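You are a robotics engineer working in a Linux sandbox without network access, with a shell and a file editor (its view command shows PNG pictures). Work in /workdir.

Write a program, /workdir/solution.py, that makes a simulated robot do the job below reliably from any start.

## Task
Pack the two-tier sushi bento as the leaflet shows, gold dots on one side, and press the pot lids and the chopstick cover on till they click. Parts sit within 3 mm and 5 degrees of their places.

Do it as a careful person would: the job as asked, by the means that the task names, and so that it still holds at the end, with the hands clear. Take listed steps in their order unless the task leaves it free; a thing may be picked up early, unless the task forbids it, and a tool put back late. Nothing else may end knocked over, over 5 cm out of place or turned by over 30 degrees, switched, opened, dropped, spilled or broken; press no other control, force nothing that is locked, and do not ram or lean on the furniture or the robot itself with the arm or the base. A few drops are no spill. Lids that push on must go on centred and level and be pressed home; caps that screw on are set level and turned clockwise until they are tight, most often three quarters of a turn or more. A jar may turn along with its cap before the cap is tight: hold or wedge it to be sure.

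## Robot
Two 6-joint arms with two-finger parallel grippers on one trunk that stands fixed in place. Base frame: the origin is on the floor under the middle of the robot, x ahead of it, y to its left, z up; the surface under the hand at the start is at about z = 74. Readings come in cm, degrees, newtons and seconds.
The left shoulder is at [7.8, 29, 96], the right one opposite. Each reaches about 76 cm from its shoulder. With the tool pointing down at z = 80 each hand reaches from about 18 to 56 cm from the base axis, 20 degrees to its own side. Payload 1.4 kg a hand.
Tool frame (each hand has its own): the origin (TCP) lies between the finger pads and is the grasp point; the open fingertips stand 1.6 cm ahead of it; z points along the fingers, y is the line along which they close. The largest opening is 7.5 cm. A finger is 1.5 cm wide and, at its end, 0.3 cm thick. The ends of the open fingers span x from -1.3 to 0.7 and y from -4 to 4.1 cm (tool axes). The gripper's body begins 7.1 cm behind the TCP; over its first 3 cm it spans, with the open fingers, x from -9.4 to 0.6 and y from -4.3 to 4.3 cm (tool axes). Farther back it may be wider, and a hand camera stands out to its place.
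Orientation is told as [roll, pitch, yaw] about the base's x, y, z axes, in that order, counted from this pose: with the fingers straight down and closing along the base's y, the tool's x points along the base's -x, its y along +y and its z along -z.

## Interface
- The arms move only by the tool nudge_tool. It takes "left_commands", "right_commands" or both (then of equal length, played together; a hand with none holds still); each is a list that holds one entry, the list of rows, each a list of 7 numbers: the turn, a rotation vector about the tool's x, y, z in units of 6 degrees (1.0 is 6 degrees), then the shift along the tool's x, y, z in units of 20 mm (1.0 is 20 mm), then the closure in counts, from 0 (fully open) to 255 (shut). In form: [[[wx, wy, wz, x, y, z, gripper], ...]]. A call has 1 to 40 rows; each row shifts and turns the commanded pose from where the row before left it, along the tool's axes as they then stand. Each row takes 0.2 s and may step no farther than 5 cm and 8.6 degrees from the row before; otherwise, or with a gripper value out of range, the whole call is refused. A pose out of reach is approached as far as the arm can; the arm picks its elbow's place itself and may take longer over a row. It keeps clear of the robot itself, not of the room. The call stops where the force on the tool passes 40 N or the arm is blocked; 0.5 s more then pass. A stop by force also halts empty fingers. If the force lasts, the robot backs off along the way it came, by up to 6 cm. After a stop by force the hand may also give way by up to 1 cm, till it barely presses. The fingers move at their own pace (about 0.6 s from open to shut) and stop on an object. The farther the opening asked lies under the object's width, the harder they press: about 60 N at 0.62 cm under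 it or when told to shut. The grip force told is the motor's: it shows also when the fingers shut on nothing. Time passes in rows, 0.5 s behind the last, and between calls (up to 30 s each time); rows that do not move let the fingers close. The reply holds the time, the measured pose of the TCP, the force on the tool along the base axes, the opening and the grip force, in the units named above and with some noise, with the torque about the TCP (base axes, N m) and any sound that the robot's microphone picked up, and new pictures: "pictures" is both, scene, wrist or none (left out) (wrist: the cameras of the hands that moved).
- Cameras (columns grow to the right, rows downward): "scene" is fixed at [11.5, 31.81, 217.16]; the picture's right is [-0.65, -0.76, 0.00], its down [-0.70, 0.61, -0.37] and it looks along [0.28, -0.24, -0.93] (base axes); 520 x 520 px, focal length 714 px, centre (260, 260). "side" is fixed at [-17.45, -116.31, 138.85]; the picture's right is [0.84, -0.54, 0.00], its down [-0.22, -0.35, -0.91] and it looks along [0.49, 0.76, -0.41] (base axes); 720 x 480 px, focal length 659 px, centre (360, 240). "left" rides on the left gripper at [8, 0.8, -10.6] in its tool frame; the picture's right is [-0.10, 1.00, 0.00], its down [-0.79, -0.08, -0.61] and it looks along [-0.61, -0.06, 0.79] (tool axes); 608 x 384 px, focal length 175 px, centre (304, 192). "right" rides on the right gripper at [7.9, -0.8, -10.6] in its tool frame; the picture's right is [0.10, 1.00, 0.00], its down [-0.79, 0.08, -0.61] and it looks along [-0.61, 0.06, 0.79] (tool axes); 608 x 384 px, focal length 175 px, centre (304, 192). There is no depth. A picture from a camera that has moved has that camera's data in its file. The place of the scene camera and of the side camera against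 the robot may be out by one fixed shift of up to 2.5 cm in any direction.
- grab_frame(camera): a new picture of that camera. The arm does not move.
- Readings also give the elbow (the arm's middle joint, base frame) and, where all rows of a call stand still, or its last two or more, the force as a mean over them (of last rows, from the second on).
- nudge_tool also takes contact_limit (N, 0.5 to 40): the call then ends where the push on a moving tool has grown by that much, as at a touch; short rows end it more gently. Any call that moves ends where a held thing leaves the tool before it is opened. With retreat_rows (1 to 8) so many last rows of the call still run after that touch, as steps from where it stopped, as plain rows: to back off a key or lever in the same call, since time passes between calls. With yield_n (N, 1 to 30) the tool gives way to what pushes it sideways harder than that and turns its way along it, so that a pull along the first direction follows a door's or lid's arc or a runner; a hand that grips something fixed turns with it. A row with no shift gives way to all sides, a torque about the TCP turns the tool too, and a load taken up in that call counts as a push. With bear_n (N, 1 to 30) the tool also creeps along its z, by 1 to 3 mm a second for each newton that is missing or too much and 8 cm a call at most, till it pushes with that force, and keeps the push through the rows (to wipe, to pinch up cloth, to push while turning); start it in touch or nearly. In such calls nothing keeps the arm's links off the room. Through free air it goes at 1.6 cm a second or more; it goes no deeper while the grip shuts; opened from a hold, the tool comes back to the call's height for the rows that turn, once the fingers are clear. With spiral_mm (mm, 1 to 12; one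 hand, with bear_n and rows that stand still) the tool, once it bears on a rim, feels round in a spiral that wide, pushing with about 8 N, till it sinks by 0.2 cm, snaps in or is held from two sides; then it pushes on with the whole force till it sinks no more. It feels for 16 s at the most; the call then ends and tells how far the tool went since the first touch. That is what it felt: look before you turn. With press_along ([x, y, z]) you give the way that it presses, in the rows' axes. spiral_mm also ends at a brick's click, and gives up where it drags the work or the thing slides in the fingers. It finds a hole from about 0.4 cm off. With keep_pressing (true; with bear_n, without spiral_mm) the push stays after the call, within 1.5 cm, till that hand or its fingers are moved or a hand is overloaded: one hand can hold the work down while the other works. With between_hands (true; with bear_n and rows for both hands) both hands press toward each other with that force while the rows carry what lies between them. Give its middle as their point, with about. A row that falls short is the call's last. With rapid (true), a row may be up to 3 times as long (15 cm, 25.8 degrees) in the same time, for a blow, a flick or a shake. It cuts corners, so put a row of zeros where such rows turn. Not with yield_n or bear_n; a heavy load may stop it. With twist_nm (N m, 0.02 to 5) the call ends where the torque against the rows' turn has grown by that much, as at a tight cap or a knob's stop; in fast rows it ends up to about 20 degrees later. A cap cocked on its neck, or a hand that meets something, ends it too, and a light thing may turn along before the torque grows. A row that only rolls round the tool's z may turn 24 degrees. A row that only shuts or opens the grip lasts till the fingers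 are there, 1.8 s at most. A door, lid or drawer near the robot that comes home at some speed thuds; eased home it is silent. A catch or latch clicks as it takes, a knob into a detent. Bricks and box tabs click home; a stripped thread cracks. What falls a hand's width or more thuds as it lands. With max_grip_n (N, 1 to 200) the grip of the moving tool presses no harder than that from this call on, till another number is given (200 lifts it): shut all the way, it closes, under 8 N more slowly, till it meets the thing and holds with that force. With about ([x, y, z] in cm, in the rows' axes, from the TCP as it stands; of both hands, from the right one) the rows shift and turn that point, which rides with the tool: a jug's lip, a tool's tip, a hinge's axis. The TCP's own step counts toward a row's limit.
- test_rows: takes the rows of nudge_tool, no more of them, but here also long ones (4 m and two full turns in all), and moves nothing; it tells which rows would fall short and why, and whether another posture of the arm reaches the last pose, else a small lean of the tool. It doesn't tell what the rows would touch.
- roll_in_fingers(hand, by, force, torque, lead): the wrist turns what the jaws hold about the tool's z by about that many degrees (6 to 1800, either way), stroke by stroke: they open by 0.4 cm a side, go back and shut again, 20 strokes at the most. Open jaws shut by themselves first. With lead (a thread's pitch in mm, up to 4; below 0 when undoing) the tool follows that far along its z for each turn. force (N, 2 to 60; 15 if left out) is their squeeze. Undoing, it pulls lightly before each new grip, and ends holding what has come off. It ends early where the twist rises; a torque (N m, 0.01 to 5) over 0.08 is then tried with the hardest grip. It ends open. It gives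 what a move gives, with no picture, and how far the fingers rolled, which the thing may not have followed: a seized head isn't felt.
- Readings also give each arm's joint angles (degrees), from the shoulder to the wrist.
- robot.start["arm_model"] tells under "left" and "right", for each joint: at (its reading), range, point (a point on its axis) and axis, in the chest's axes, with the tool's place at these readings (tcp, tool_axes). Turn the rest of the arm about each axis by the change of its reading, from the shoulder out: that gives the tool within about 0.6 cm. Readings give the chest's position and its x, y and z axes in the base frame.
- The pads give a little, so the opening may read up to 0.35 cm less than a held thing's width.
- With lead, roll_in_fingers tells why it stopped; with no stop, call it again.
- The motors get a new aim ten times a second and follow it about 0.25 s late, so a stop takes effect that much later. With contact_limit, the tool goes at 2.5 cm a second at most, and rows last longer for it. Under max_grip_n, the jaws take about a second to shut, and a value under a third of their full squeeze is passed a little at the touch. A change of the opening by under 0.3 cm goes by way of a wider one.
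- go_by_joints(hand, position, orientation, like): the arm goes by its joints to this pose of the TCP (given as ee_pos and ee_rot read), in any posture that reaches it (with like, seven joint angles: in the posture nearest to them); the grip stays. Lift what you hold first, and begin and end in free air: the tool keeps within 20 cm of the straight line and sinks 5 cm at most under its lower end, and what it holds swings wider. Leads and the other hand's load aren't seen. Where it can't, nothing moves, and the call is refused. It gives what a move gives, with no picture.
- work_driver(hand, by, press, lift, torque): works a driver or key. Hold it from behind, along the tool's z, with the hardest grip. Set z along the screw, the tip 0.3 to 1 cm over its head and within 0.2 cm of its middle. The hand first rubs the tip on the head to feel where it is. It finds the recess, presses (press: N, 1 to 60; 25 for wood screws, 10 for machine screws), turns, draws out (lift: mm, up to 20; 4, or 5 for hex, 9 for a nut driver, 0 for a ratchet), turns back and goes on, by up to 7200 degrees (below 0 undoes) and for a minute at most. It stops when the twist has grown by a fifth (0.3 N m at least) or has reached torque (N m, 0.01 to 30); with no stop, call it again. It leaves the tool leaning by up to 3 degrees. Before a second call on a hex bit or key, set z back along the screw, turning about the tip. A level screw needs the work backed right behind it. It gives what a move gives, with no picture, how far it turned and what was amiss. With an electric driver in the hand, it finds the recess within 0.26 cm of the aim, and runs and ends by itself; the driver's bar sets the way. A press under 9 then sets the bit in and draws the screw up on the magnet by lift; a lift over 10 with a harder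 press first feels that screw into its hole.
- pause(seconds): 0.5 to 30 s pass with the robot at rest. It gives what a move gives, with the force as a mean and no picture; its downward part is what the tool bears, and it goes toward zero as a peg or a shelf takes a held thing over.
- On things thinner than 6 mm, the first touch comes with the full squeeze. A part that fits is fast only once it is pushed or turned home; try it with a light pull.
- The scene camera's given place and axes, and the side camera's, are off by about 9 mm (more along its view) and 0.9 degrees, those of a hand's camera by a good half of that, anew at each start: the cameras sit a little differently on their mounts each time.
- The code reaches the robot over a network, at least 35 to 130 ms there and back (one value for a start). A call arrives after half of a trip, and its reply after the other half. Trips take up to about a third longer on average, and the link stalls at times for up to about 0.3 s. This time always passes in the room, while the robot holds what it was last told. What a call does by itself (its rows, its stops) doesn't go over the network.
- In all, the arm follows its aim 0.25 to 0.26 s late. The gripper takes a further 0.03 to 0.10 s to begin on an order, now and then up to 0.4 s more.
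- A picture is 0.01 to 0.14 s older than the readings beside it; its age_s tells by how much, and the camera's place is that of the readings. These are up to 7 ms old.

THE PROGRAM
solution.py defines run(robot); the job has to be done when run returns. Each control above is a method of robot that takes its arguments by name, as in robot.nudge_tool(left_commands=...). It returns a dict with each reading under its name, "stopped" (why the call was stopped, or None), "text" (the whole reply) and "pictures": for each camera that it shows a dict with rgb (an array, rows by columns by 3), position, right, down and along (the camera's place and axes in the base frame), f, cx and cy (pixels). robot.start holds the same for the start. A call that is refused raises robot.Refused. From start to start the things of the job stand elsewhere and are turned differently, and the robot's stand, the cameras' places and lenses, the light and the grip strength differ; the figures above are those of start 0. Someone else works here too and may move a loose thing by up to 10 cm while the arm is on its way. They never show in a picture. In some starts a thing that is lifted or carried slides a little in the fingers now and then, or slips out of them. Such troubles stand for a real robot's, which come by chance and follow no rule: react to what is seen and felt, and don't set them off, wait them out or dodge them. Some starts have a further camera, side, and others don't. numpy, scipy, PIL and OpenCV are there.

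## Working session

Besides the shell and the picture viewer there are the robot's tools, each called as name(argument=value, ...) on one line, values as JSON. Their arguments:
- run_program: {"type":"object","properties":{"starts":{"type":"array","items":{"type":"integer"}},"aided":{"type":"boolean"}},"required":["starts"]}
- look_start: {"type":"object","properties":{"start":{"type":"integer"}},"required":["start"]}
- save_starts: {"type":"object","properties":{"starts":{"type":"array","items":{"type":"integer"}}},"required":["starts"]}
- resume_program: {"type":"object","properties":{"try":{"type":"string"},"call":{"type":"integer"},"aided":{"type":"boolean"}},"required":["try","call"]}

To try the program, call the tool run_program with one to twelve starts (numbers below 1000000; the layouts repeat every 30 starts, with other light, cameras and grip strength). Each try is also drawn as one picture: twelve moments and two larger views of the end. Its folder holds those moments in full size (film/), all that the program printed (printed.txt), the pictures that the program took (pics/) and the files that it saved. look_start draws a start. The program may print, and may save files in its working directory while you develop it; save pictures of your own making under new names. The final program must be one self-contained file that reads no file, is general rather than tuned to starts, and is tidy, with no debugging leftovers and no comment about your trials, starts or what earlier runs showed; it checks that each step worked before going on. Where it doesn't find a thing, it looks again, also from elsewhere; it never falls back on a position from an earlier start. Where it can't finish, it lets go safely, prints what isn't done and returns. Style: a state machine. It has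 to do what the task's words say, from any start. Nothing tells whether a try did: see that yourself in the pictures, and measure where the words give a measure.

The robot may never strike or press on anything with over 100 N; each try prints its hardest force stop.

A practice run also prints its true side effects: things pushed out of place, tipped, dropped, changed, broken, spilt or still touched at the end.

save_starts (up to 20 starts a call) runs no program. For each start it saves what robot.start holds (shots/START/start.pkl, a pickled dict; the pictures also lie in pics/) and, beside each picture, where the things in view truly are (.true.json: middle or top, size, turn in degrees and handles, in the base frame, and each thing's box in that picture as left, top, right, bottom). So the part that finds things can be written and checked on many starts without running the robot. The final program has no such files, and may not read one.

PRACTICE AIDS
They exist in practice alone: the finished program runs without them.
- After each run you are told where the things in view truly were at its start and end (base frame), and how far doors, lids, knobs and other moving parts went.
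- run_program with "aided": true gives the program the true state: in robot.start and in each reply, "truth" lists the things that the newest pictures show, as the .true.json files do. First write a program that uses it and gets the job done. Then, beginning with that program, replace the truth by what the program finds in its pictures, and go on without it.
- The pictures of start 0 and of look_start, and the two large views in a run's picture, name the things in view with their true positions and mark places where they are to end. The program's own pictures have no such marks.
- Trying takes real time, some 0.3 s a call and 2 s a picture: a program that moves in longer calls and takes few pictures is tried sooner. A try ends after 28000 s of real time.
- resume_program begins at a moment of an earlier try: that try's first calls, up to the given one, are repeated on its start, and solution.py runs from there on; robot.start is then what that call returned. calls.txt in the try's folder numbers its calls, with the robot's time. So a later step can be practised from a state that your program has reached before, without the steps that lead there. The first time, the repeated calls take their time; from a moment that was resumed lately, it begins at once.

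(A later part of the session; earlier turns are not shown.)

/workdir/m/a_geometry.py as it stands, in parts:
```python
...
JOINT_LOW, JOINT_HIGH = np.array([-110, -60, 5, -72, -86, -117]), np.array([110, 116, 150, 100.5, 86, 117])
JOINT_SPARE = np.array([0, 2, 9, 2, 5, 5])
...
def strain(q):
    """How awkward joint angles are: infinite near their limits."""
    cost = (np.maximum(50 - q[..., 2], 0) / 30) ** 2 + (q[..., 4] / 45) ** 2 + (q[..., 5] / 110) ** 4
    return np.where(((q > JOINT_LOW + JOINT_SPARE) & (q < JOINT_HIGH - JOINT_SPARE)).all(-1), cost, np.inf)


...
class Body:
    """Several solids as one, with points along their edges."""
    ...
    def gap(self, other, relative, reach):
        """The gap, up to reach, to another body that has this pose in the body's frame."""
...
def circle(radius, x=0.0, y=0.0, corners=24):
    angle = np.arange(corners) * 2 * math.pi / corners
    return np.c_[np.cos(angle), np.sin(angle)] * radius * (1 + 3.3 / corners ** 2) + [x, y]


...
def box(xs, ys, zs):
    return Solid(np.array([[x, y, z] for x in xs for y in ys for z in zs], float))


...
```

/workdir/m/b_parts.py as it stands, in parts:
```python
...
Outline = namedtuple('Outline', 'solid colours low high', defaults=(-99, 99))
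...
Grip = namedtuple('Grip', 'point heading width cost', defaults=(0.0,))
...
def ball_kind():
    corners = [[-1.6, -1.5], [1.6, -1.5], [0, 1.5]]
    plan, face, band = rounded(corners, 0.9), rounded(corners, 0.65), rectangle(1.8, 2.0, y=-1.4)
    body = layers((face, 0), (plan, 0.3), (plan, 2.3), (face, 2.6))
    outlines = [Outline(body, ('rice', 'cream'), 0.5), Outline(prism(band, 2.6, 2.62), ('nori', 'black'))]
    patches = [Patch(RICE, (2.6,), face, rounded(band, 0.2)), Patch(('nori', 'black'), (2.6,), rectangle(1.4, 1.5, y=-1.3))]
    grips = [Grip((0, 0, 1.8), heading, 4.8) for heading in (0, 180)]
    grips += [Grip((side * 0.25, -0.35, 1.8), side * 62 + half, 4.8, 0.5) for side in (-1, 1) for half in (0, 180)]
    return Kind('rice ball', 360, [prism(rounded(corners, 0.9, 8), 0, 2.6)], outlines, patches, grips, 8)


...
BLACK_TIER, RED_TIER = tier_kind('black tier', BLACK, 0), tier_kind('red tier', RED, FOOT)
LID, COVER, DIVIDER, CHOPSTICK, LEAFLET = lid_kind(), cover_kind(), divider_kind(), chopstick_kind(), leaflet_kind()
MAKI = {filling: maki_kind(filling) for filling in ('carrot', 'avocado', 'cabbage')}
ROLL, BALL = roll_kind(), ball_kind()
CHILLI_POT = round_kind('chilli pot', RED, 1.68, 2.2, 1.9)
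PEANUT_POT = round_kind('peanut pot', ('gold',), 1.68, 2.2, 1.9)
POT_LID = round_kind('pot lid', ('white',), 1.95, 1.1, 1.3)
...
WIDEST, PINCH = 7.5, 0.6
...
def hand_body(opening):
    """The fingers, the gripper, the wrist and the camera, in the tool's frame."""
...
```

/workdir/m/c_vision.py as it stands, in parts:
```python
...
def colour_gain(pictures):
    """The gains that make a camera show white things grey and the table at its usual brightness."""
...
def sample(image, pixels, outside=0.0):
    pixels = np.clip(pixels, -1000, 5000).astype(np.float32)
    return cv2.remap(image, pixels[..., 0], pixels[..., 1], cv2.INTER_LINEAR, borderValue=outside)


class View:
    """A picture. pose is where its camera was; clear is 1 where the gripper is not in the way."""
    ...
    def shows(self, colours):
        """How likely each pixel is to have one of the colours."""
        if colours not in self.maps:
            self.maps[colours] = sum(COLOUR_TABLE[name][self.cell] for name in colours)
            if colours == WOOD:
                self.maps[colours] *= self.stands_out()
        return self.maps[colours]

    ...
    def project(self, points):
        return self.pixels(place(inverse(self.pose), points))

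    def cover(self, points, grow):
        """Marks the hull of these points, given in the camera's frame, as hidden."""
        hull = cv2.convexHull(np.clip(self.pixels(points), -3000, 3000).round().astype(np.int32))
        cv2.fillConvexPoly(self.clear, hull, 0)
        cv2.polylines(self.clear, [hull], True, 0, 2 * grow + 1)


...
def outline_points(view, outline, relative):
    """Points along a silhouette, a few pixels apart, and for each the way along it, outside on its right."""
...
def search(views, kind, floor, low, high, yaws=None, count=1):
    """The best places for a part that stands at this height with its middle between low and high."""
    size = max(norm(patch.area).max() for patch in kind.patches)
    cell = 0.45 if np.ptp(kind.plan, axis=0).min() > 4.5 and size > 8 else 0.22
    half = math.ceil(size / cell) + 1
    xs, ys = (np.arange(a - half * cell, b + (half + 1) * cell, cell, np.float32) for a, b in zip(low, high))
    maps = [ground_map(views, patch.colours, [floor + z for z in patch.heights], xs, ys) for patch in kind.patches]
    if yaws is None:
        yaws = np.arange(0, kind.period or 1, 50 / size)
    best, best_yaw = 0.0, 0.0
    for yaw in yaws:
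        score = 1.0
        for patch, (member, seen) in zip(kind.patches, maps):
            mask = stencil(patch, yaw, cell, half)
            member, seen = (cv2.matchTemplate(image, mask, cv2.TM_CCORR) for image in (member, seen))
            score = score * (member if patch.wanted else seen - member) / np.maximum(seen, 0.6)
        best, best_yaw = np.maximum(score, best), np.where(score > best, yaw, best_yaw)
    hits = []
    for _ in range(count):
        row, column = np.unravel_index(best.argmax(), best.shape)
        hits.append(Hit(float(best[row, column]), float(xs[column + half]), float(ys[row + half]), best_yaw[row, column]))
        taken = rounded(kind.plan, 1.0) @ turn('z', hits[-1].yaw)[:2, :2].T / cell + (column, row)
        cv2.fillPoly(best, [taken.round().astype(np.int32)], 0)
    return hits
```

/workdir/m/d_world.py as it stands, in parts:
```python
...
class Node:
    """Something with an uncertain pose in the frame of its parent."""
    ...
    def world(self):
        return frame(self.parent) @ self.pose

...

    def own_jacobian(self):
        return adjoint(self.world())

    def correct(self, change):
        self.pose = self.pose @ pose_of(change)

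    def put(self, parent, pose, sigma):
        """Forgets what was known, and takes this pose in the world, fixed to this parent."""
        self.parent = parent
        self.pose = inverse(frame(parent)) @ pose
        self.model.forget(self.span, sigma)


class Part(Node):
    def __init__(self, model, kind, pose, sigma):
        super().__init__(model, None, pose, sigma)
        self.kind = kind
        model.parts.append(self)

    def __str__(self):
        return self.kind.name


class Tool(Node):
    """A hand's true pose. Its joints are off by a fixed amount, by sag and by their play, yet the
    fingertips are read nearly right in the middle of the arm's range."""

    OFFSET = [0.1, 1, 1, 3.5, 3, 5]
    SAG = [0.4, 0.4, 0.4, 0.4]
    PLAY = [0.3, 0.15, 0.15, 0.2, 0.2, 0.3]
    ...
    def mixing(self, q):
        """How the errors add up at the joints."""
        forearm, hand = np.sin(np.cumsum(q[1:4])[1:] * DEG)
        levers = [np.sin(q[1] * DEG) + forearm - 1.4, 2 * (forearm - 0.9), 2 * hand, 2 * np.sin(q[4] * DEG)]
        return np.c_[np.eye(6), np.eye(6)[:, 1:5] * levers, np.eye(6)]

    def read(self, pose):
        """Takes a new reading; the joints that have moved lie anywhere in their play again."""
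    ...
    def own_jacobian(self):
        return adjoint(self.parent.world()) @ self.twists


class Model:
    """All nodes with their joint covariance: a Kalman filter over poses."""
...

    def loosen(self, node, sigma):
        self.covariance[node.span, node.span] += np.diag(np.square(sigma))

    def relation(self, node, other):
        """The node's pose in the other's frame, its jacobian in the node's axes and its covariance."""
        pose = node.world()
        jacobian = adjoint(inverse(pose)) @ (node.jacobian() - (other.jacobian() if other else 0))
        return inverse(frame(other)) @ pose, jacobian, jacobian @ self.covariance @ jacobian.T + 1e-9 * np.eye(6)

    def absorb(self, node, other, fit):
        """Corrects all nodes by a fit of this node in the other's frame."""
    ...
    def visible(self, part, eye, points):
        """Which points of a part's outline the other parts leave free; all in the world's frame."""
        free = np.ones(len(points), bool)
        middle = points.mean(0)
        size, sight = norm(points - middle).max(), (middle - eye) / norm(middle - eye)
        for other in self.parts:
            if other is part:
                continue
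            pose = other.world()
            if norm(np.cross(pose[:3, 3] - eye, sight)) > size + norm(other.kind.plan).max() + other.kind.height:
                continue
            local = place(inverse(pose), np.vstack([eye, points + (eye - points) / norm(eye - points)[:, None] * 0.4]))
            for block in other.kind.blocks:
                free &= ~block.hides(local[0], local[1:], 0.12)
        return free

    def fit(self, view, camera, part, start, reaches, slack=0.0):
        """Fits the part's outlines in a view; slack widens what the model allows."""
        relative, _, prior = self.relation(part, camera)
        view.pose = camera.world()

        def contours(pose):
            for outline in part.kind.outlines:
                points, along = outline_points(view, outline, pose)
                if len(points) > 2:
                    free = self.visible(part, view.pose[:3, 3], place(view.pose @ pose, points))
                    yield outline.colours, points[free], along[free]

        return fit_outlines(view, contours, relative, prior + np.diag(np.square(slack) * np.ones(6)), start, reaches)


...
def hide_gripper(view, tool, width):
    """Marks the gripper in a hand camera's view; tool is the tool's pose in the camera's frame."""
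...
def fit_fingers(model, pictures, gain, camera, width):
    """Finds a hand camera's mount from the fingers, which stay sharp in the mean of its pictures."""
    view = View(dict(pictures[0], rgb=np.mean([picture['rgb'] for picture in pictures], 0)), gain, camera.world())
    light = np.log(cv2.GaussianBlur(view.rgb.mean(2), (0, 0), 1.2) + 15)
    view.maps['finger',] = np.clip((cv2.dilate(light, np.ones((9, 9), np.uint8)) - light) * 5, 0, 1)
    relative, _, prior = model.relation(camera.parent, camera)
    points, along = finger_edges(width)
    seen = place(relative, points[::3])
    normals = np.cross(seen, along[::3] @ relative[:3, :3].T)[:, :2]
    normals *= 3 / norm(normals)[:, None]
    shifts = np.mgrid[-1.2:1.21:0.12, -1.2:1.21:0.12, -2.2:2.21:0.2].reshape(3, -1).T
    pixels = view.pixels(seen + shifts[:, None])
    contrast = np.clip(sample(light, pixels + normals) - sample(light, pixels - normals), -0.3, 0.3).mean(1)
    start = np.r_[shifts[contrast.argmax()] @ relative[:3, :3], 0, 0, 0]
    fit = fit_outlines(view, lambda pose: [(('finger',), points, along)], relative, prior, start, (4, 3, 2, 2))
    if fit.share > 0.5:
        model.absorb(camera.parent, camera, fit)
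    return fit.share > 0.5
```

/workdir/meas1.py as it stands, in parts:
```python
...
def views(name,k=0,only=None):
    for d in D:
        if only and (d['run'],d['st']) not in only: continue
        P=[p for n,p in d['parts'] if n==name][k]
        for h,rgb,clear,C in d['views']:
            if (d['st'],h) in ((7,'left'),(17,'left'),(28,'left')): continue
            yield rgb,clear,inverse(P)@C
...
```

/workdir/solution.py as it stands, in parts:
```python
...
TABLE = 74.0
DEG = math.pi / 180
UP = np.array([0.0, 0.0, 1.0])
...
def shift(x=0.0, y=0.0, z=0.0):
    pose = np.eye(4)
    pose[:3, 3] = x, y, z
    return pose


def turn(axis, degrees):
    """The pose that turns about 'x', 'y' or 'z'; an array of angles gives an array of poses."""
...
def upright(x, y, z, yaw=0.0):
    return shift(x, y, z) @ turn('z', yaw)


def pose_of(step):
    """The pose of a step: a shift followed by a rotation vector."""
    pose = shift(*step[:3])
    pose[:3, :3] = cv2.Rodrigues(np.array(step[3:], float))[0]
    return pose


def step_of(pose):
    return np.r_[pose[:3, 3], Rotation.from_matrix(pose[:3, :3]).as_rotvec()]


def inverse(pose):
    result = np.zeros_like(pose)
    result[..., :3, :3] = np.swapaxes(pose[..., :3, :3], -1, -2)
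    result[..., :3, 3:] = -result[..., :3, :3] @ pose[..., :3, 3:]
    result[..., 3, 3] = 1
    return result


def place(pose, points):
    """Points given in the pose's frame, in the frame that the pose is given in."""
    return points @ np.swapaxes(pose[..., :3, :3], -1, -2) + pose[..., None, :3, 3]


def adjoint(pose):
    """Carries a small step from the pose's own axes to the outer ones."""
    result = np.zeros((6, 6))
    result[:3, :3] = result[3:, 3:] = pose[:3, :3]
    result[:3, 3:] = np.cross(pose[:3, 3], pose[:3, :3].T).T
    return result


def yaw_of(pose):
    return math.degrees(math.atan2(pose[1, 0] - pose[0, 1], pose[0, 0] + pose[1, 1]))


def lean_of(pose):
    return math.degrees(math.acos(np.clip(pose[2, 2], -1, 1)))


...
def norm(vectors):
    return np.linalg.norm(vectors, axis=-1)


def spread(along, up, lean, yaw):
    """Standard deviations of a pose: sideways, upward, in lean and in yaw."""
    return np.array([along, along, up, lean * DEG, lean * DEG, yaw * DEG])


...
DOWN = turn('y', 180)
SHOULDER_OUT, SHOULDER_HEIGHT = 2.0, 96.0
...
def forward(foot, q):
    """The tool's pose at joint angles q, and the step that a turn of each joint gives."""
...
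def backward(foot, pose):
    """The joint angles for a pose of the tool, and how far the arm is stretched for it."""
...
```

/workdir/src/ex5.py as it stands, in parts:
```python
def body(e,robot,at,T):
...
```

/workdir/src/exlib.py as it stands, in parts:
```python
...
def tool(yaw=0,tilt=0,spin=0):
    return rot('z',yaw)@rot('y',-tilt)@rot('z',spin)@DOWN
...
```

```bash
cd /workdir && python - <<'EOF'
s=open('m/b_parts.py').read()
s=s.replace("Grip((side * 0.25, -0.35, 1.8), side * 62 + half, 4.8, 0.5)","Grip((side * 0.35, -0.84, 1.8), side * 62 + half, 4.65, 0.5)")
open('m/b_parts.py','w').write(s)

s=open('m/d_world.py').read()
s=s.replace('''    def own_jacobian(self):
        return adjoint(self.parent.world()) @ self.twists
''','''    def own_jacobian(self):
        return adjoint(self.parent.world()) @ self.twists

    def angles_for(self, poses):
        """About what the joints read with the tool truly at these poses."""
        return backward((0, 0), shift(z=SHOULDER_HEIGHT) @ inverse(self.parent.world()) @ poses) - self.errors[:6]

    def reading_for(self, pose):
        angles = self.angles_for(pose)
        return forward(self.foot, angles - self.mixing(angles)[:, 6:] @ self.errors[6:])[0]

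    def pose_at(self, angles):
        true = forward((0, 0), angles + self.mixing(angles) @ self.errors)[0]
        return self.parent.world() @ shift(z=-SHOULDER_HEIGHT) @ true
''')
s=s.replace('''        super().__init__(model, None, pose, sigma)
        self.kind = kind
        model.parts.append(self)
''','''        super().__init__(model, None, pose, sigma)
        self.kind, self.facing = kind, 0.0
        model.parts.append(self)
''')
s=s.replace('''    def __str__(self):
        return self.kind.name
''','''    def __str__(self):
        return self.kind.name

    def spin(self, degrees):
        """Turns its own axes about their z."""
        self.pose = self.pose @ turn('z', degrees)
        change, covariance = adjoint(turn('z', -degrees)), self.model.covariance
        covariance[self.span] = change @ covariance[self.span]
        covariance[:, self.span] = covariance[:, self.span] @ change.T
''')
s=s.replace('''    def loosen(self, node, sigma):''','''    def hand_over(self, node, parent):
        """Fixes a node to another parent, keeping what is known of its pose."""
        pose, jacobian, _ = self.relation(node, parent)
        self.covariance[node.span] = jacobian @ self.covariance
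        self.covariance[:, node.span] = self.covariance @ jacobian.T
        node.parent, node.pose = parent, pose

    def loosen(self, node, sigma):''')
s=s.replace("size + norm(other.kind.plan).max() + other.kind.height","size + other.kind.radius + other.kind.height")
s=s.replace('''    def fit(self, view, camera, part, start, reaches, slack=0.0):
        """Fits the part's outlines in a view; slack widens what the model allows."""''','''    def fit(self, view, camera, part, start, reaches):
        """Fits the part's outlines in a view."""''').replace("prior + np.diag(np.square(slack) * np.ones(6)), start","prior, start")
open('m/d_world.py','w').write(s)

s=open('m/c_vision.py').read()
s=s.replace('''    def cover(self, points, grow):''','''    def without(self, parts):
        """The view with these parts hidden."""
        view = copy.copy(self)
        view.clear = self.clear.copy()
        for part in parts:
            points = place(inverse(self.pose) @ part.world(), part.kind.body.corners)
            if points[:, 2].max() > 2:
                view.cover(np.c_[points[:, :2], np.maximum(points[:, 2], 1)], 0)
        return view

    def cover(self, points, grow):''')
s=s.replace("cell = 0.45 if np.ptp(kind.plan, axis=0).min() > 4.5 and size > 8 else 0.22","cell = 0.45 if size > 10 else 0.22")
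open('m/c_vision.py','w').write(s)
EOF
cat > m/e_arm.py <<'EOF'


# ------------------------------------------------------------------------------------- the arms

class Trouble(Exception):
    """Something did not go as planned."""


def camera_pose(picture):
    pose = shift(*picture['position'])
    pose[:3, :3] = Rotation.from_matrix(np.array([picture[axis] for axis in ('right', 'down', 'along')]).T).as_matrix()
    return pose


def miss(pose, goal):
    """How far a pose is from a goal: sideways, upward and in degrees."""
    offset = pose[:3, 3] - goal[:3, 3]
    return norm(offset[:2]), offset[2], norm(step_of(inverse(goal) @ pose)[3:]) / DEG


class Arm:
    """One arm with its hand and camera. Poses are true ones, as far as the model knows them; aim is
    the commanded pose, which the soft joints trail."""

    def __init__(self, robot, model, side):
        self.robot, self.side = robot, side
        self.outward = 1 if side == 'left' else -1
        self.foot = (6.0, 30.0 * self.outward)
        self.rest = np.array([85 * self.outward, -15, 100, 85, 0, 0])
        self.tool = Tool(model, self.foot)
        self.take(robot.start)
        self.aim, self.opening = self.tool.reading, WIDEST
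        mount = inverse(self.aim) @ camera_pose(robot.start['pictures'][side])
        self.camera = Node(model, self.tool, mount, spread(0.3, 0.6, 0.5, 0.5))
        self.gain = self.held = None

    def take(self, reply):
        pose = shift(*reply[self.side + '_ee_pos'])
        pose[:3, :3] = Rotation.from_euler('xyz', reply[self.side + '_ee_rot'], degrees=True).as_matrix()
        self.tool.read(pose @ DOWN)
        self.reply, self.width = reply, reply[self.side + '_width']

    def pose(self):
        return self.tool.world()

    def resting(self):
        return np.abs(self.tool.angles - self.rest).max() < 5

    def play(self, aims, hold=1, **options):
        """Commands these poses, one a row, and holds the last for some rows. Tells why it stopped, if it did."""
        rows, closure = [], float(np.clip(255 * (1 - self.opening / WIDEST), 0, 255))
        for aim in list(aims) + [aims[-1] if aims else self.aim] * hold:
            step = step_of(inverse(self.aim) @ aim)
            rows.append([*map(float, step[3:] / (6 * DEG)), *map(float, step[:3] / 2), closure])
            self.aim = aim
        for first in range(0, len(rows), 40):
            self.take(self.robot.nudge_tool(**{self.side + '_commands': [rows[first:first + 40]]}, **options))
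            if self.reply['stopped']:
                self.aim = self.tool.reading
                return self.reply['stopped']
        return None

    def move(self, aims, hold=1, **options):
        stopped = self.play(aims, hold, **options)
        if stopped:
            raise Trouble(f'the {self.side} arm stopped: {stopped}')

    def swing(self, waypoints):
        """Goes through free air by way of these joint angles."""
        aims = [self.aim]
        for q in waypoints:
            start = backward(self.foot, aims[-1])
            poses = [forward(self.foot, between)[0] for between in np.linspace(start, q, 7)]
            steps = np.array([step_of(inverse(a) @ b) for a, b in zip(poses, poses[1:])])
            count = math.ceil(6 * max(norm(steps[:, :3]).max() / 3, norm(steps[:, 3:]).max() / (7 * DEG)) + 1e-6)
            aims += [forward(self.foot, between)[0] for between in np.linspace(start, q, count + 1)[1:]]
        self.move(aims[1:])

    def line(self, pose, pace):
        """The aims that take the tool straight to a pose, with the aim as far ahead as it is now."""
        end = self.tool.reading_for(pose) @ inverse(self.tool.reading) @ self.aim
        step = step_of(inverse(self.aim) @ end)
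        count = math.ceil(max(norm(step[:3]) / pace, norm(step[3:]) / (4 * DEG)) + 1e-6)
        angles = backward(self.foot, np.array([self.aim @ pose_of(step * (k + 1) / count) for k in range(count)]))
        return [forward(self.foot, q)[0] for q in np.clip(angles, JOINT_LOW, JOINT_HIGH)]

    def slide(self, pose, pace=1.0):
        self.move(self.line(pose, pace))

    def settle(self, pose, sideways=0.05, upward=0.1, tries=8):
        """Corrects the aim till the tool is at the pose."""
        for _ in range(tries):
            aside, above, turned = miss(self.pose(), pose)
            if aside < sideways and abs(above) < upward and turned < 8 * sideways:
                return
            if miss(self.tool.reading, self.aim)[0] > 1.5 or abs(miss(self.tool.reading, self.aim)[1]) > 2.0:
                raise Trouble(f'the {self.side} hand is held back')
            self.slide(pose)

    def open(self, opening):
        self.opening = min(opening, WIDEST)
        self.move([], 3)

    def shut(self, squeeze):
        self.opening = 0.0
        self.move([], 6, max_grip_n=squeeze)

    def picture(self):
        self.move([], 1, pictures='wrist')
        return self.reply['pictures'][self.side]

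    def view(self, picture):
        view = View(picture, self.gain, self.camera.world())
        hide_gripper(view, inverse(self.camera.pose), self.width)
        return view
EOF
cat > m/f_sight.py <<'EOF'


# ------------------------------------------------------------------------- keeping track by sight

def rest_spread(kind):
    """How well the pose of a part is known that was found lying about; food may lie on a mat or on its edge."""
    if kind in (*MAKI.values(), ROLL, BALL):
        return spread(0.5, 0.3, 8, 8)
    if kind in (DIVIDER, CHOPSTICK):
        return spread(0.5, 0.1, 1.5, 4)
    return spread(0.5, 0.03, 0.2, 4)


def rest_height(kind):
    return TABLE + {DIVIDER: 0.4, CHOPSTICK: 1.2}.get(kind, 0.3 if kind in (*MAKI.values(), ROLL, BALL) else 0.0)


def match(model, view, camera, part, least=0.5):
    """Corrects the model by a part's outlines in a view. Tells whether they are where the model
    allows, or gives None if too little of them is in sight."""
    relative, _, prior = model.relation(part, camera)
    doubt = math.sqrt(np.trace(prior[:3, :3]) / 2)
    blur = doubt * view.focal / norm(relative[:3, 3])
    start, view.pose, pose = np.zeros(6), camera.world(), part.world()
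    if blur > 4 and lean_of(pose) < 25:
        turned = min(3 * math.sqrt(prior[5, 5]) / DEG, part.kind.period / 2)
        yaws = yaw_of(pose) + np.linspace(-turned, turned, 1 + 2 * int(turned * part.kind.radius / 40))
        rivals = [other for other in model.parts if other.kind is part.kind and other is not part]
        reach = min([3 * doubt] + [norm(other.world()[:2, 3] - pose[:2, 3]) / 2 for other in rivals])
        hit = search([view], part.kind, pose[2, 3], pose[:2, 3] - reach, pose[:2, 3] + reach,
                     yaws if len(yaws) > 1 else [yaw_of(pose)])[0]
        if hit.score > 0.25:
            found = upright(hit.x, hit.y, pose[2, 3], hit.yaw) @ turn('z', -yaw_of(pose)) @ shift(*-pose[:3, 3]) @ pose
            start = step_of(inverse(pose) @ found)
    fit = model.fit(view, camera, part, start, (9, 6, 4, 3, 2) if blur > 2 else (5, 3, 2))
    surprise = fit.step @ np.linalg.solve(prior, fit.step)
    log('    match', part, fit.seen, '%.2f' % fit.share, 'chi %.0f' % surprise, 'blur %.1f' % blur, fit.step * [1, 1, 1, 57, 57, 57])  #D
    if fit.seen < 15:
        return None
    if fit.share < least or surprise > 25:
        return False
    model.absorb(part, camera, fit)
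    read_mark(model, view, camera, part)
    return True


def track(model, view, camera, part):
    """Like match, but allows that the part has been pushed a little, or has slid in the fingers."""
    result = match(model, view, camera, part)
    held = isinstance(part.parent, Tool)
    for size in (0.4, 1.5):
        if result is False:
            covariance = model.covariance.copy()
            lean = 10 * size if held or part.kind.radius < 6 else 0
            model.loosen(part, spread(size, size * (1 if held else 0.2 if lean else 0), lean, 25 * size / part.kind.radius))
            result = bool(match(model, view, camera, part, 0.6))
            if not result:
                model.covariance = covariance
    return result


def read_mark(model, view, camera, part):
    """Gathers evidence on which way round a part lies, and turns it in the model if need be."""
    mark, view.pose = part.kind.mark, camera.world()
    if mark is None:
        return
    for sense in (1, -1):
        pose = part.world() @ turn('z', 90 - 90 * sense)
        points = place(pose, mark.points)
        sight = view.pose[:3, 3] - points.mean(0)
        pixels = view.project(points)[None]
        sharp = sight @ pose[:3, :3] @ mark.facing / norm(sight) ** 2 * view.focal > 3
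        if sharp and sample(view.clear, pixels).min() > 0.99 and model.visible(part, view.pose[:3, 3], points).all():
            part.facing += sense * np.clip(sample(view.shows(mark.colours), pixels).mean() * 3 - 1, -1, 1)
    if part.facing < 0:
        part.spin(180)
        part.facing *= -1
EOF
cat > m/g_space.py <<'EOF'


# -------------------------------------------------------------------------------- the work space

Grasp = namedtuple('Grasp', 'pose width cost')
SHELF = Body([box((-20, 16), (-45, 45), (TABLE, 88))])
WHOLE_TABLE = np.array([16.0, -95.0]), np.array([90.0, 55.0])
PITCHES = (15, 5, 25, -5, 33, 40, 46, 50, -15)


class Workspace:
    """The table with its parts, the arms and the cameras: looks, finds things and finds ways."""

    def __init__(self, robot):
        self.robot, self.model = robot, Model()
        self.arms = self.right, self.left = Arm(robot, self.model, 'right'), Arm(robot, self.model, 'left')
        picture = robot.start['pictures']['scene']
        self.overhead = Node(self.model, None, camera_pose(picture), spread(1.8, 2.0, 1.0, 1.0))
        self.overhead_gain = colour_gain([picture])
        self.scene, self.recent = None, []

    # Room to move

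    def gaps(self, body, pose, reach, ignore=()):
        """The gaps, up to reach, between a body at this pose and the things about it."""
        corners = place(pose, body.corners)
        low, high = corners.min(0) - reach, corners.max(0) + reach
        gaps = [SHELF.gap(body, pose, reach)]
        for part in self.model.parts:
            at = part.world()
            near = (np.maximum(low - at[:3, 3], at[:3, 3] - high) < part.kind.radius + part.kind.height).all()
            if near and part not in ignore and not isinstance(part.parent, Tool):
                gaps.append(part.kind.body.gap(body, inverse(at) @ pose, reach + 1.5) - 1.5 if part.kind is LEAFLET
                            else part.kind.body.gap(body, inverse(at) @ pose, reach))
        return np.array(gaps), low[2] + reach - TABLE

    def room(self, arm, pose, reach):
        """How much room, up to reach, the hand and what it holds have with the tool at this pose."""
        bodies = [(hand_body(round(max(arm.width, arm.opening), 1)), pose)]
        if arm.held:
            bodies.append((arm.held.kind.body, pose @ arm.held.pose))
        gaps = [self.gaps(body, at, reach) for body, at in bodies]
        return min(min(between.min(), above - 0.6) for between, above in gaps)

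    def hover(self, arm, pose, least=3.0):
        """The lowest pose above this one that has room all round."""
        for height in np.arange(least, 14):
            if self.room(arm, shift(z=height) @ pose, 1.2) >= 1.1:
                break
        return shift(z=height) @ pose

    def route(self, arm, end):
        """Joint angles by way of which the arm gets through free air to these, as low as may be."""
        start = arm.tool.angles
        ends = [arm.tool.pose_at(q) for q in (start, end)]
        spare = min([1.0] + [self.room(arm, pose, 1.0) - 0.3 for pose in ends])
        for rise, pull in ((0, 0), (2, 0), (5, 0), (8, 0), (3, 15), (8, 15), (13, 0), (13, 30)):
            height = min(pose[2, 3] for pose in ends) + rise
            above = [np.clip(arm.tool.angles_for(shift(z=max(height - pose[2, 3], 0)) @ pose), JOINT_LOW + JOINT_SPARE,
                             JOINT_HIGH - JOINT_SPARE) for pose in ends]
            middle = (above[0] + above[1]) / 2 + pull * np.array([0, -1, 1.2, -0.2, 0, 0])
            way = [start, above[0], np.clip(middle, JOINT_LOW, JOINT_HIGH), above[1], end]
            between = (q for a, b in zip(way, way[1:]) for q in np.linspace(a, b, 2 + int(np.abs(b - a).max() / 2))[1:])
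            if all(self.room(arm, arm.tool.pose_at(q), 1.1) >= spare for q in between):
                return way[1:]
        raise Trouble(f'no free way for the {arm.side} arm')

    def travel(self, arm, pose):
        for other in self.arms:
            if other is not arm:
                self.park(other)
        arm.swing(self.route(arm, np.clip(arm.tool.angles_for(pose), JOINT_LOW, JOINT_HIGH)))

    def park(self, arm):
        if not arm.resting():
            arm.swing(self.route(arm, arm.rest))

    # Looking

    def look(self, arm, *wanted):
        """Takes a picture by a hand's camera and corrects the model by the parts near it, the
        wanted ones first. Tells for each of those what track tells."""
        view, model = arm.view(arm.picture()), self.model
        for part in model.parts:
            if part is arm.held:
                model.loosen(part, spread(0.05, 0.05, 1.0, 0.7))
            elif part in wanted:
                model.loosen(part, spread(0.03, 0, 0, 0.2))
        results = [track(model, view, arm.camera, part) for part in wanted]
        for part in model.parts:
            middle = place(inverse(arm.camera.world()), part.world()[None, :3, 3])[0]
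            if part not in wanted and middle[2] > 0 and norm(middle) < 18 + 1.5 * part.kind.radius and part.kind.outlines:
                match(model, view, arm.camera, part, 0.6)
        view.pose = arm.camera.world()
        self.recent = self.recent[-5:] + [view]
        snap(self, view, arm.camera, wanted, results)  #D
        return results

    def viewpoint(self, arm, point, distance, spin=0.0, side=0.0):
        """A pose from which the hand's camera sees a point from about this far."""
        bearing = math.degrees(math.atan2(point[1] - arm.foot[1], point[0] - arm.foot[0]))
        choices = [(farther, tilt) for farther in (0, 3, 6, 10, 15, 22, 30) for tilt in (0, 12, 24, 36, 48)]
        for farther, tilt in sorted(choices, key=lambda choice: choice[0] + (choice[1] / 15) ** 2):
            sight = (distance + farther) * np.array([0.26, 0, -0.97]) + [-8, 0, 10.6]
            pose = upright(*point, bearing) @ turn('y', -tilt) @ turn('x', side) @ turn('z', spin) @ DOWN @ shift(*sight)
            if np.isfinite(strain(arm.tool.angles_for(pose))) and self.room(arm, pose, 3.0) >= 2.4:
                return pose
        return None

    def nearest_arm(self, point):
        return min(self.arms, key=lambda arm: norm(point[:2] - arm.foot))

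    def look_from_above(self):
        for arm in self.arms:
            self.park(arm)
        picture = self.robot.grab_frame(camera='scene')['pictures']['scene']
        self.scene = View(picture, self.overhead_gain, self.overhead.world())

    def calibrate(self, arm, tier):
        """Learns an arm's errors, and its camera's mount and colours, from views of a tier."""
        shots = []
        for distance, spin, side in ((27, 0, 0), (25, 30, 8), (22, 70, 0), (20, 15, -10), (23, -30, 8), (21, -70, 0),
                                     (19, -15, -8), (25, 0, 15)):
            pose = self.viewpoint(arm, tier.world()[:3, 3] + 2 * UP, distance, spin, side)
            if pose is not None:
                self.travel(arm, pose)
                shots.append((arm.picture(), arm.reply))
        pictures = [picture for picture, _ in shots]
        arm.gain = colour_gain(pictures)
        found = fit_fingers(self.model, pictures, arm.gain, arm.camera, arm.width)
        log('fingers', arm.side, found, len(shots))  #D
        matches = 0
        for picture, reply in shots:
            arm.take(reply)
            view = arm.view(picture)
            matches += bool(match(self.model, view, arm.camera, tier))
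            for part in self.model.parts:
                if matches > 1 and part is not tier and part.kind.outlines:
                    match(self.model, view, arm.camera, part, 0.6)
            snap(self, view, arm.camera, [tier], [matches])  #D
        log('errors', arm.side, arm.tool.errors, matches)  #D
        return matches >= 4

    # Finding things

    def candidates(self, kind, views, count=1, yaws=None):
        """The best places for a part of this kind in what the known parts leave free of the views."""
        self.scene.pose = self.overhead.world()
        return search([view.without(self.model.parts) for view in views], kind, rest_height(kind), *WHOLE_TABLE, yaws, count)

    def add(self, kind, hit, doubt=0.0):
        log('found', kind.name, np.array(hit))  #D
        return Part(self.model, kind, upright(hit.x, hit.y, rest_height(kind), hit.yaw),
                    rest_spread(kind) + spread(doubt, 0, 0, 0))

    def find_tiers(self):
        """Finds the leaflet and the large parts, and with them the place of the overhead camera."""
        self.add(LEAFLET, self.candidates(LEAFLET, [self.scene], yaws=np.arange(-125, -54, 2.5))[0])
        hits, shares = self.candidates(LID, [self.scene], 2), []
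        for hit in hits:
            for kind in (BLACK_TIER, LID):
                part = self.add(kind, hit)
                hit = search([self.scene], kind, TABLE, part.pose[:2, 3] - 3, part.pose[:2, 3] + 3, hit.yaw + np.arange(-4, 5, 2))[0]
                part.pose = upright(hit.x, hit.y, TABLE, hit.yaw)
                shares.append(self.model.fit(self.scene, self.overhead, part, np.zeros(6), (4, 3, 2)).share + hit.score)
                self.model.parts.remove(part)
        log('black or lid', np.array(shares))  #D
        if shares[0] + shares[3] < shares[1] + shares[2]:
            hits.reverse()
        parts = [self.add(BLACK_TIER, hits[0], 3), self.add(LID, hits[1], 3)]
        parts.append(self.add(RED_TIER, self.candidates(RED_TIER, [self.scene], yaws=np.arange(0, 180, 4))[0], 3))
        for part in parts:
            match(self.model, self.scene, self.overhead, part, 0.4)
        return parts[0]

    def find(self, kind, count, views):
        """Adds up to so many parts of a kind to the model."""
        yaws = np.arange(0, 180, 2.5) if kind in (DIVIDER, CHOPSTICK) else None
        return [self.add(kind, hit) for hit in self.candidates(kind, views, count, yaws) if hit.score > 0.2]

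    # Planning

    def effort(self, arm, part, pose, grasp, spare, limit=np.inf):
        """The least cost, and the tool's pose for it, of holding a part so at this pose, in any
        turn that leaves the part as it is. spare is how much wider than the part the fingers open."""
        tools = pose @ part.kind.turns @ grasp.pose
        costs = (strain(arm.tool.angles_for(tools)) + strain(arm.tool.angles_for(shift(z=4.5) @ tools))) / 2
        best = limit, None
        for k in np.argsort(costs):
            if costs[k] >= best[0]:
                break
            ignore = () if np.allclose(pose, part.world()) else (part,)
            gaps, above = self.gaps(hand_body(round(min(grasp.width + spare, WIDEST), 1)), tools[k], 0.6, ignore)
            cost = costs[k] + 4 * np.square(1 - gaps / 0.6).sum()
            if gaps.min() > 0.08 and above > 0.08 and cost < best[0]:
                best = cost, tools[k]
        return best if best[1] is not None else (np.inf, None)

    def best_grasp(self, arm, part, start, end, limit=np.inf):
        """The cost and the grasp with which an arm best takes a part from one pose to another."""
        best = limit, None
        for grip in part.kind.grips:
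            for pitch in PITCHES:
                pose = upright(*grip.point, grip.heading) @ turn('y', -pitch) @ DOWN @ shift(z=-PINCH)
                grasp = Grasp(pose, grip.width, grip.cost + ((pitch - 12) / 28) ** 2)
                cost = grasp.cost
                for at, spare in ((start, 1.6), (end, 0.8)):
                    if cost < best[0]:
                        cost += self.effort(arm, part, at, grasp, spare, best[0] - cost)[0]
                if cost < best[0]:
                    best = cost, grasp
        return best if best[1] else (np.inf, None)
EOF
cat > dev.py <<'EOF'


# ---- development only
import pickle, time, os
np.set_printoptions(suppress=True, linewidth=220, precision=2)
DEV = dict(n=0, calls=0, file=None, replies=[], t0=time.time(), snap=True, truth={})
def log(*a):
    if DEV['file'] is None: DEV['file'] = open('log.txt', 'w')
    print('%4d' % DEV['calls'], *a, file=DEV['file'], flush=True)
def snap(space, view, camera, wanted, results):
    DEV['n'] += 1
    log('  snap', DEV['n'], [str(p) for p in wanted], results)
    if not DEV['snap']: return
    s = 2; model = space.model; view.pose = camera.world()
    im = cv2.resize((255 * (np.clip(view.rgb, 0, 255) / 255) ** .8).astype(np.uint8), None, fx=s, fy=s, interpolation=cv2.INTER_CUBIC)
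    for p in model.parts:
        rel = inverse(view.pose) @ p.world()
        if view.focal < 400 and norm(rel[:3, 3]) > 45: continue
        for o in p.kind.outlines or [Outline(p.kind.blocks[0], ())]:
            P, A = outline_points(view, o, rel)
            if len(P) < 3: continue
            P = P[model.visible(p, view.pose[:3, 3], place(p.world(), P))]; X = place(rel, P)
            for u in np.clip((view.pixels(X[X[:, 2] > 2]) + .5) * s - .5, -9999, 9999): cv2.circle(im, (int(u[0] * 16), int(u[1] * 16)), 8, (0, 255, 255), -1, cv2.LINE_AA, 4)
    cv2.putText(im, '%d c%d %s %s' % (DEV['n'], DEV['calls'], [str(p) for p in wanted], results), (4, 24), 0, .8, (255, 255, 0), 2)
    cv2.imwrite('s%03d.jpg' % DEV['n'], im[..., ::-1], [cv2.IMWRITE_JPEG_QUALITY, 82])
class Recorder:
    def __init__(s, robot): s.robot = robot; s.Refused = robot.Refused; s.start = robot.start; s.keep('start', {}, robot.start)
    def keep(s, name, args, o):
        DEV['replies'].append((name, args, dict(o, pictures={c: dict(p, rgb=None) for c, p in (o.get('pictures') or {}).items()})))
        extra = [l for l in o['text'].split('\n') if l.split(':')[0] not in o and 'joints allow' not in l and 'pics/' not in l and 'picture' not in l[:30]] if name != 'start' else []
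        odd = {k: v for k, v in o.items() if k not in s.start and k != 'truth'}
        if extra or o['stopped'] or odd: log('REPLY', o['stopped'], extra, odd)
    def __getattr__(s, name):
        def call(**args):
            DEV['calls'] += 1; o = getattr(s.robot, name)(**args); s.keep(name, args, o); return o
        return call
_run = run
def run(robot):
    try: _run(Recorder(robot))
    finally:
        log('real time', time.time() - DEV['t0'], 'cpu', time.process_time())
        if DEV['snap'] is True: pickle.dump(DEV['replies'], open('replies.pkl', 'wb'))
EOF
cat > build.py <<'EOF'
import glob,sys,re
src=''.join(open(f).read() for f in sorted(glob.glob('/workdir/m/*.py')))
if sys.argv[1:2]==['final']:
    src=''.join(l for l in src.splitlines(True) if not l.rstrip().endswith('#D'))
else:
    src+=''.join('\n'+open(f).read() for f in sys.argv[1:])+open('/workdir/dev.py').read()
open('/workdir/solution.py','w').write(src); compile(src,'s','exec'); print(len(src.splitlines()),'lines')
EOF
cat > src/t_survey.py <<'EOF'
def run(robot):
    space = Workspace(robot)
    space.look_from_above()
    tier = space.find_tiers()
    snap(space, space.scene, space.overhead, [], [])
    for arm in space.arms: log('CAL', space.calibrate(arm, tier))
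    for kind, count in [(COVER, 1), (DIVIDER, 3), (CHOPSTICK, 2)] + [(k, 2) for k in MAKI.values()] + [(BALL, 1), (ROLL, 1), (CHILLI_POT, 1), (PEANUT_POT, 1), (POT_LID, 2)]:
        space.find(kind, count, [space.scene])
    snap(space, space.scene, space.overhead, [], [])
    for p in space.model.parts: log('PART', p, p.world()[:3, 3], '%.1f' % yaw_of(p.world()), p.facing)
    space.park(space.left)
EOF
python build.py src/t_survey.py
```

```text
1364 lines
```

run_program(starts=[1,7])

```text
start 1: the program crashed; ended at 8 s after 3 calls; force stops 0; side effects: none; picture: runs/010_start1/film.png
truly, at the start (base frame, cm): black bento tier middle [52.4, -19.8, 76.1], turned -87.0 degrees; red bento tier middle [61.4, -43.2, 76.4], turned -88.0 degrees; bento divider middle [38.0, 20.6, 75.9], turned -90.0 degrees; bento divider middle [41.2, 20.6, 75.9], turned -90.0 degrees; bento divider middle [44.4, 20.6, 75.9], turned -90.0 degrees; carrot maki middle [77.8, 9.6, 75.3], turned 16.0 degrees; carrot maki middle [55.6, 31.5, 75.3], turned -49.0 degrees; avocado maki middle [50.1, 4.1, 75.8], turned 178.0 degrees; avocado maki middle [60.7, 9.3, 75.9], turned 47.0 degrees; cabbage maki middle [69.5, 29.2, 75.3], turned -71.0 degrees; cabbage maki middle [73.2, 15.5, 75.3], turned 90.0 degrees; rice paper roll middle [40.9, 8.6, 75.5], turned 89.0 degrees; rice ball middle [38.9, -4.3, 75.8], turned 166.0 degrees; peanut sauce pot middle [34.0, -59.0, 75.1], turned 57.0 degrees; chilli sauce pot middle [44.1, -62.6, 75.1], turned -35.0 degrees; bento lid middle [42.8, -43.0, 75.2], turned -92.0 degrees
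truly, at the end (base frame, cm): black bento tier middle [52.4, -19.8, 76.1], turned -87.0 degrees; red bento tier middle [61.4, -43.2, 76.4], turned -88.0 degrees; bento divider middle [38.0, 20.6, 75.9], turned -90.0 degrees; bento divider middle [41.2, 20.6, 75.9], turned -90.0 degrees; bento divider middle [44.4, 20.6, 75.9], turned -90.0 degrees; carrot maki middle [77.8, 9.6, 75.3], turned 16.0 degrees; carrot maki middle [55.6, 31.5, 75.3], turned -49.0 degrees; avocado maki middle [50.1, 4.1, 75.8], turned 178.0 degrees; avocado maki middle [60.7, 9.3, 75.9], turned 47.0 degrees; cabbage maki middle [69.5, 29.2, 75.3], turned -71.0 degrees; cabbage maki middle [73.2, 15.5, 75.3], turned 90.0 degrees; rice paper roll middle [40.9, 8.6, 75.5], turned 89.0 degrees; rice ball middle [38.9, -4.3, 75.8], turned 166.0 degrees; peanut sauce pot middle [34.0, -59.0, 75.1], turned 57.0 degrees; chilli sauce pot middle [44.1, -62.6, 75.1], turned -35.0 degrees; bento lid middle [42.8, -43.0, 75.2], turned -92.0 degrees
Traceback (most recent call last):
  File "solution.py", line 1361, in run
    try: _run(Recorder(robot))
         ~~~~^^^^^^^^^^^^^^^^^
  File "solution.py", line 1315, in run
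    tier = space.find_tiers()
  File "solution.py", line 1263, in find_tiers
    shares.append(self.model.fit(self.scene, self.overhead, part, np.zeros(6), (4, 3, 2)).share + hit.score)
                  ~~~~~~~~~~~~~~^^^^^^^^^^^^^^^^^^^^^^^^^^^^^^^^^^^^^^^^^^^^^^^^^^^^^^^^^
  File "solution.py", line 860, in fit
    return fit_outlines(view, contours, relative, prior, start, reaches)
  File "solution.py", line 583, in fit_outlines
    keep = (place(pose, points)[:, 2] > 2) & (sample(view.clear, pixels[None])[0] > 0.99)
                                              ~~~~~~^^^^^^^^^^^^^^^^^^^^^^^^^^
  File "solution.py", line 469, in sample
    return cv2.remap(image, pixels[..., 0], pixels[..., 1], cv2.INTER_LINEAR, borderValue=outside)
           ~~~~~~~~~^^^^^^^^^^^^^^^^^^^^^^^^^^^^^^^^^^^^^^^^^^^^^^^^^^^^^^^^^^^^^^^^^^^^^^^^^^^^^^
cv2.error: OpenCV(4.12.0) /io/opencv/modules/imgproc/src/imgwarp.cpp:1703: error: (-215:Assertion failed) !_map1.empty() in function 'remap'

start 7: the program crashed; ended at 82 s after 37 calls; force stops 0; side effects: none; picture: runs/010_start7/film.png
truly, at the start (base frame, cm): black bento tier middle [46.2, -16.7, 76.1], turned -91.0 degrees; red bento tier middle [61.6, -41.4, 76.4], turned -89.0 degrees; bento divider middle [34.9, 23.3, 75.9], turned -100.0 degrees; bento divider middle [38.0, 22.7, 75.9], turned -100.0 degrees; bento divider middle [41.2, 22.1, 75.9], turned -100.0 degrees; carrot maki middle [37.9, -0.9, 75.8], turned 60.0 degrees; carrot maki middle [62.8, 18.6, 75.9], turned -128.0 degrees; avocado maki middle [28.6, 28.2, 75.3], turned -89.0 degrees; avocado maki middle [47.9, 28.7, 75.6], turned 63.0 degrees; cabbage maki middle [58.3, 3.6, 75.9], turned -97.0 degrees; cabbage maki middle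 [32.3, 7.0, 75.6], turned 66.0 degrees; rice paper roll middle [71.9, 19.8, 75.5], turned -172.0 degrees; rice ball middle [47.0, 6.5, 75.9], turned 15.0 degrees; peanut sauce pot middle [42.0, -57.7, 75.1], turned 164.0 degrees; chilli sauce pot middle [32.5, -37.9, 75.1], turned -124.0 degrees; bento lid middle [44.5, -40.7, 75.2], turned -85.0 degrees
truly, at the end (base frame, cm): black bento tier middle [46.2, -16.7, 76.1], turned -91.0 degrees; red bento tier middle [61.6, -41.4, 76.4], turned -89.0 degrees; bento divider middle [34.9, 23.3, 75.9], turned -100.0 degrees; bento divider middle [38.0, 22.7, 75.9], turned -100.0 degrees; bento divider middle [41.2, 22.1, 75.9], turned -100.0 degrees; carrot maki middle [37.9, -0.9, 75.8], turned 60.0 degrees; carrot maki middle [62.8, 18.6, 75.9], turned -128.0 degrees; avocado maki middle [28.6, 28.2, 75.3], turned -89.0 degrees; avocado maki middle [47.9, 28.7, 75.6], turned 63.0 degrees; cabbage maki middle [58.3, 3.6, 75.9], turned -97.0 degrees; cabbage maki middle [32.3, 7.0, 75.6], turned 66.0 degrees; rice paper roll middle [71.9, 19.8, 75.5], turned -172.0 degrees; rice ball middle [47.0, 6.5, 75.9], turned 15.0 degrees; peanut sauce pot middle [42.0, -57.7, 75.1], turned 164.0 degrees; chilli sauce pot middle [32.5, -37.9, 75.1], turned -124.0 degrees; bento lid middle [44.5, -40.7, 75.2], turned -85.0 degrees
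Traceback (most recent call last):
  File "solution.py", line 1361, in run
    try: _run(Recorder(robot))
         ~~~~^^^^^^^^^^^^^^^^^
  File "solution.py", line 1317, in run
    for arm in space.arms: log('CAL', space.calibrate(arm, tier))
                                      ~~~~~~~~~~~~~~~^^^^^^^^^^^
  File "solution.py", line 1234, in calibrate
    matches += bool(match(self.model, view, arm.camera, tier))
                    ~~~~~^^^^^^^^^^^^^^^^^^^^^^^^^^^^^^^^^^^^
  File "solution.py", line 1056, in match
    fit = model.fit(view, camera, part, start, (9, 6, 4, 3, 2) if blur > 2 else (5, 3, 2))
  File "solution.py", line 860, in fit
    return fit_outlines(view, contours, relative, prior, start, reaches)
  File "solution.py", line 583, in fit_outlines
    keep = (place(pose, points)[:, 2] > 2) & (sample(view.clear, pixels[None])[0] > 0.99)
                                              ~~~~~~^^^^^^^^^^^^^^^^^^^^^^^^^^
  File "solution.py", line 469, in sample
    return cv2.remap(image, pixels[..., 0], pixels[..., 1], cv2.INTER_LINEAR, borderValue=outside)
           ~~~~~~~~~^^^^^^^^^^^^^^^^^^^^^^^^^^^^^^^^^^^^^^^^^^^^^^^^^^^^^^^^^^^^^^^^^^^^^^^^^^^^^^
cv2.error: OpenCV(4.12.0) /io/opencv/modules/imgproc/src/imgwarp.cpp:1703: error: (-215:Assertion failed) !_map1.empty() in function 'remap'
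```

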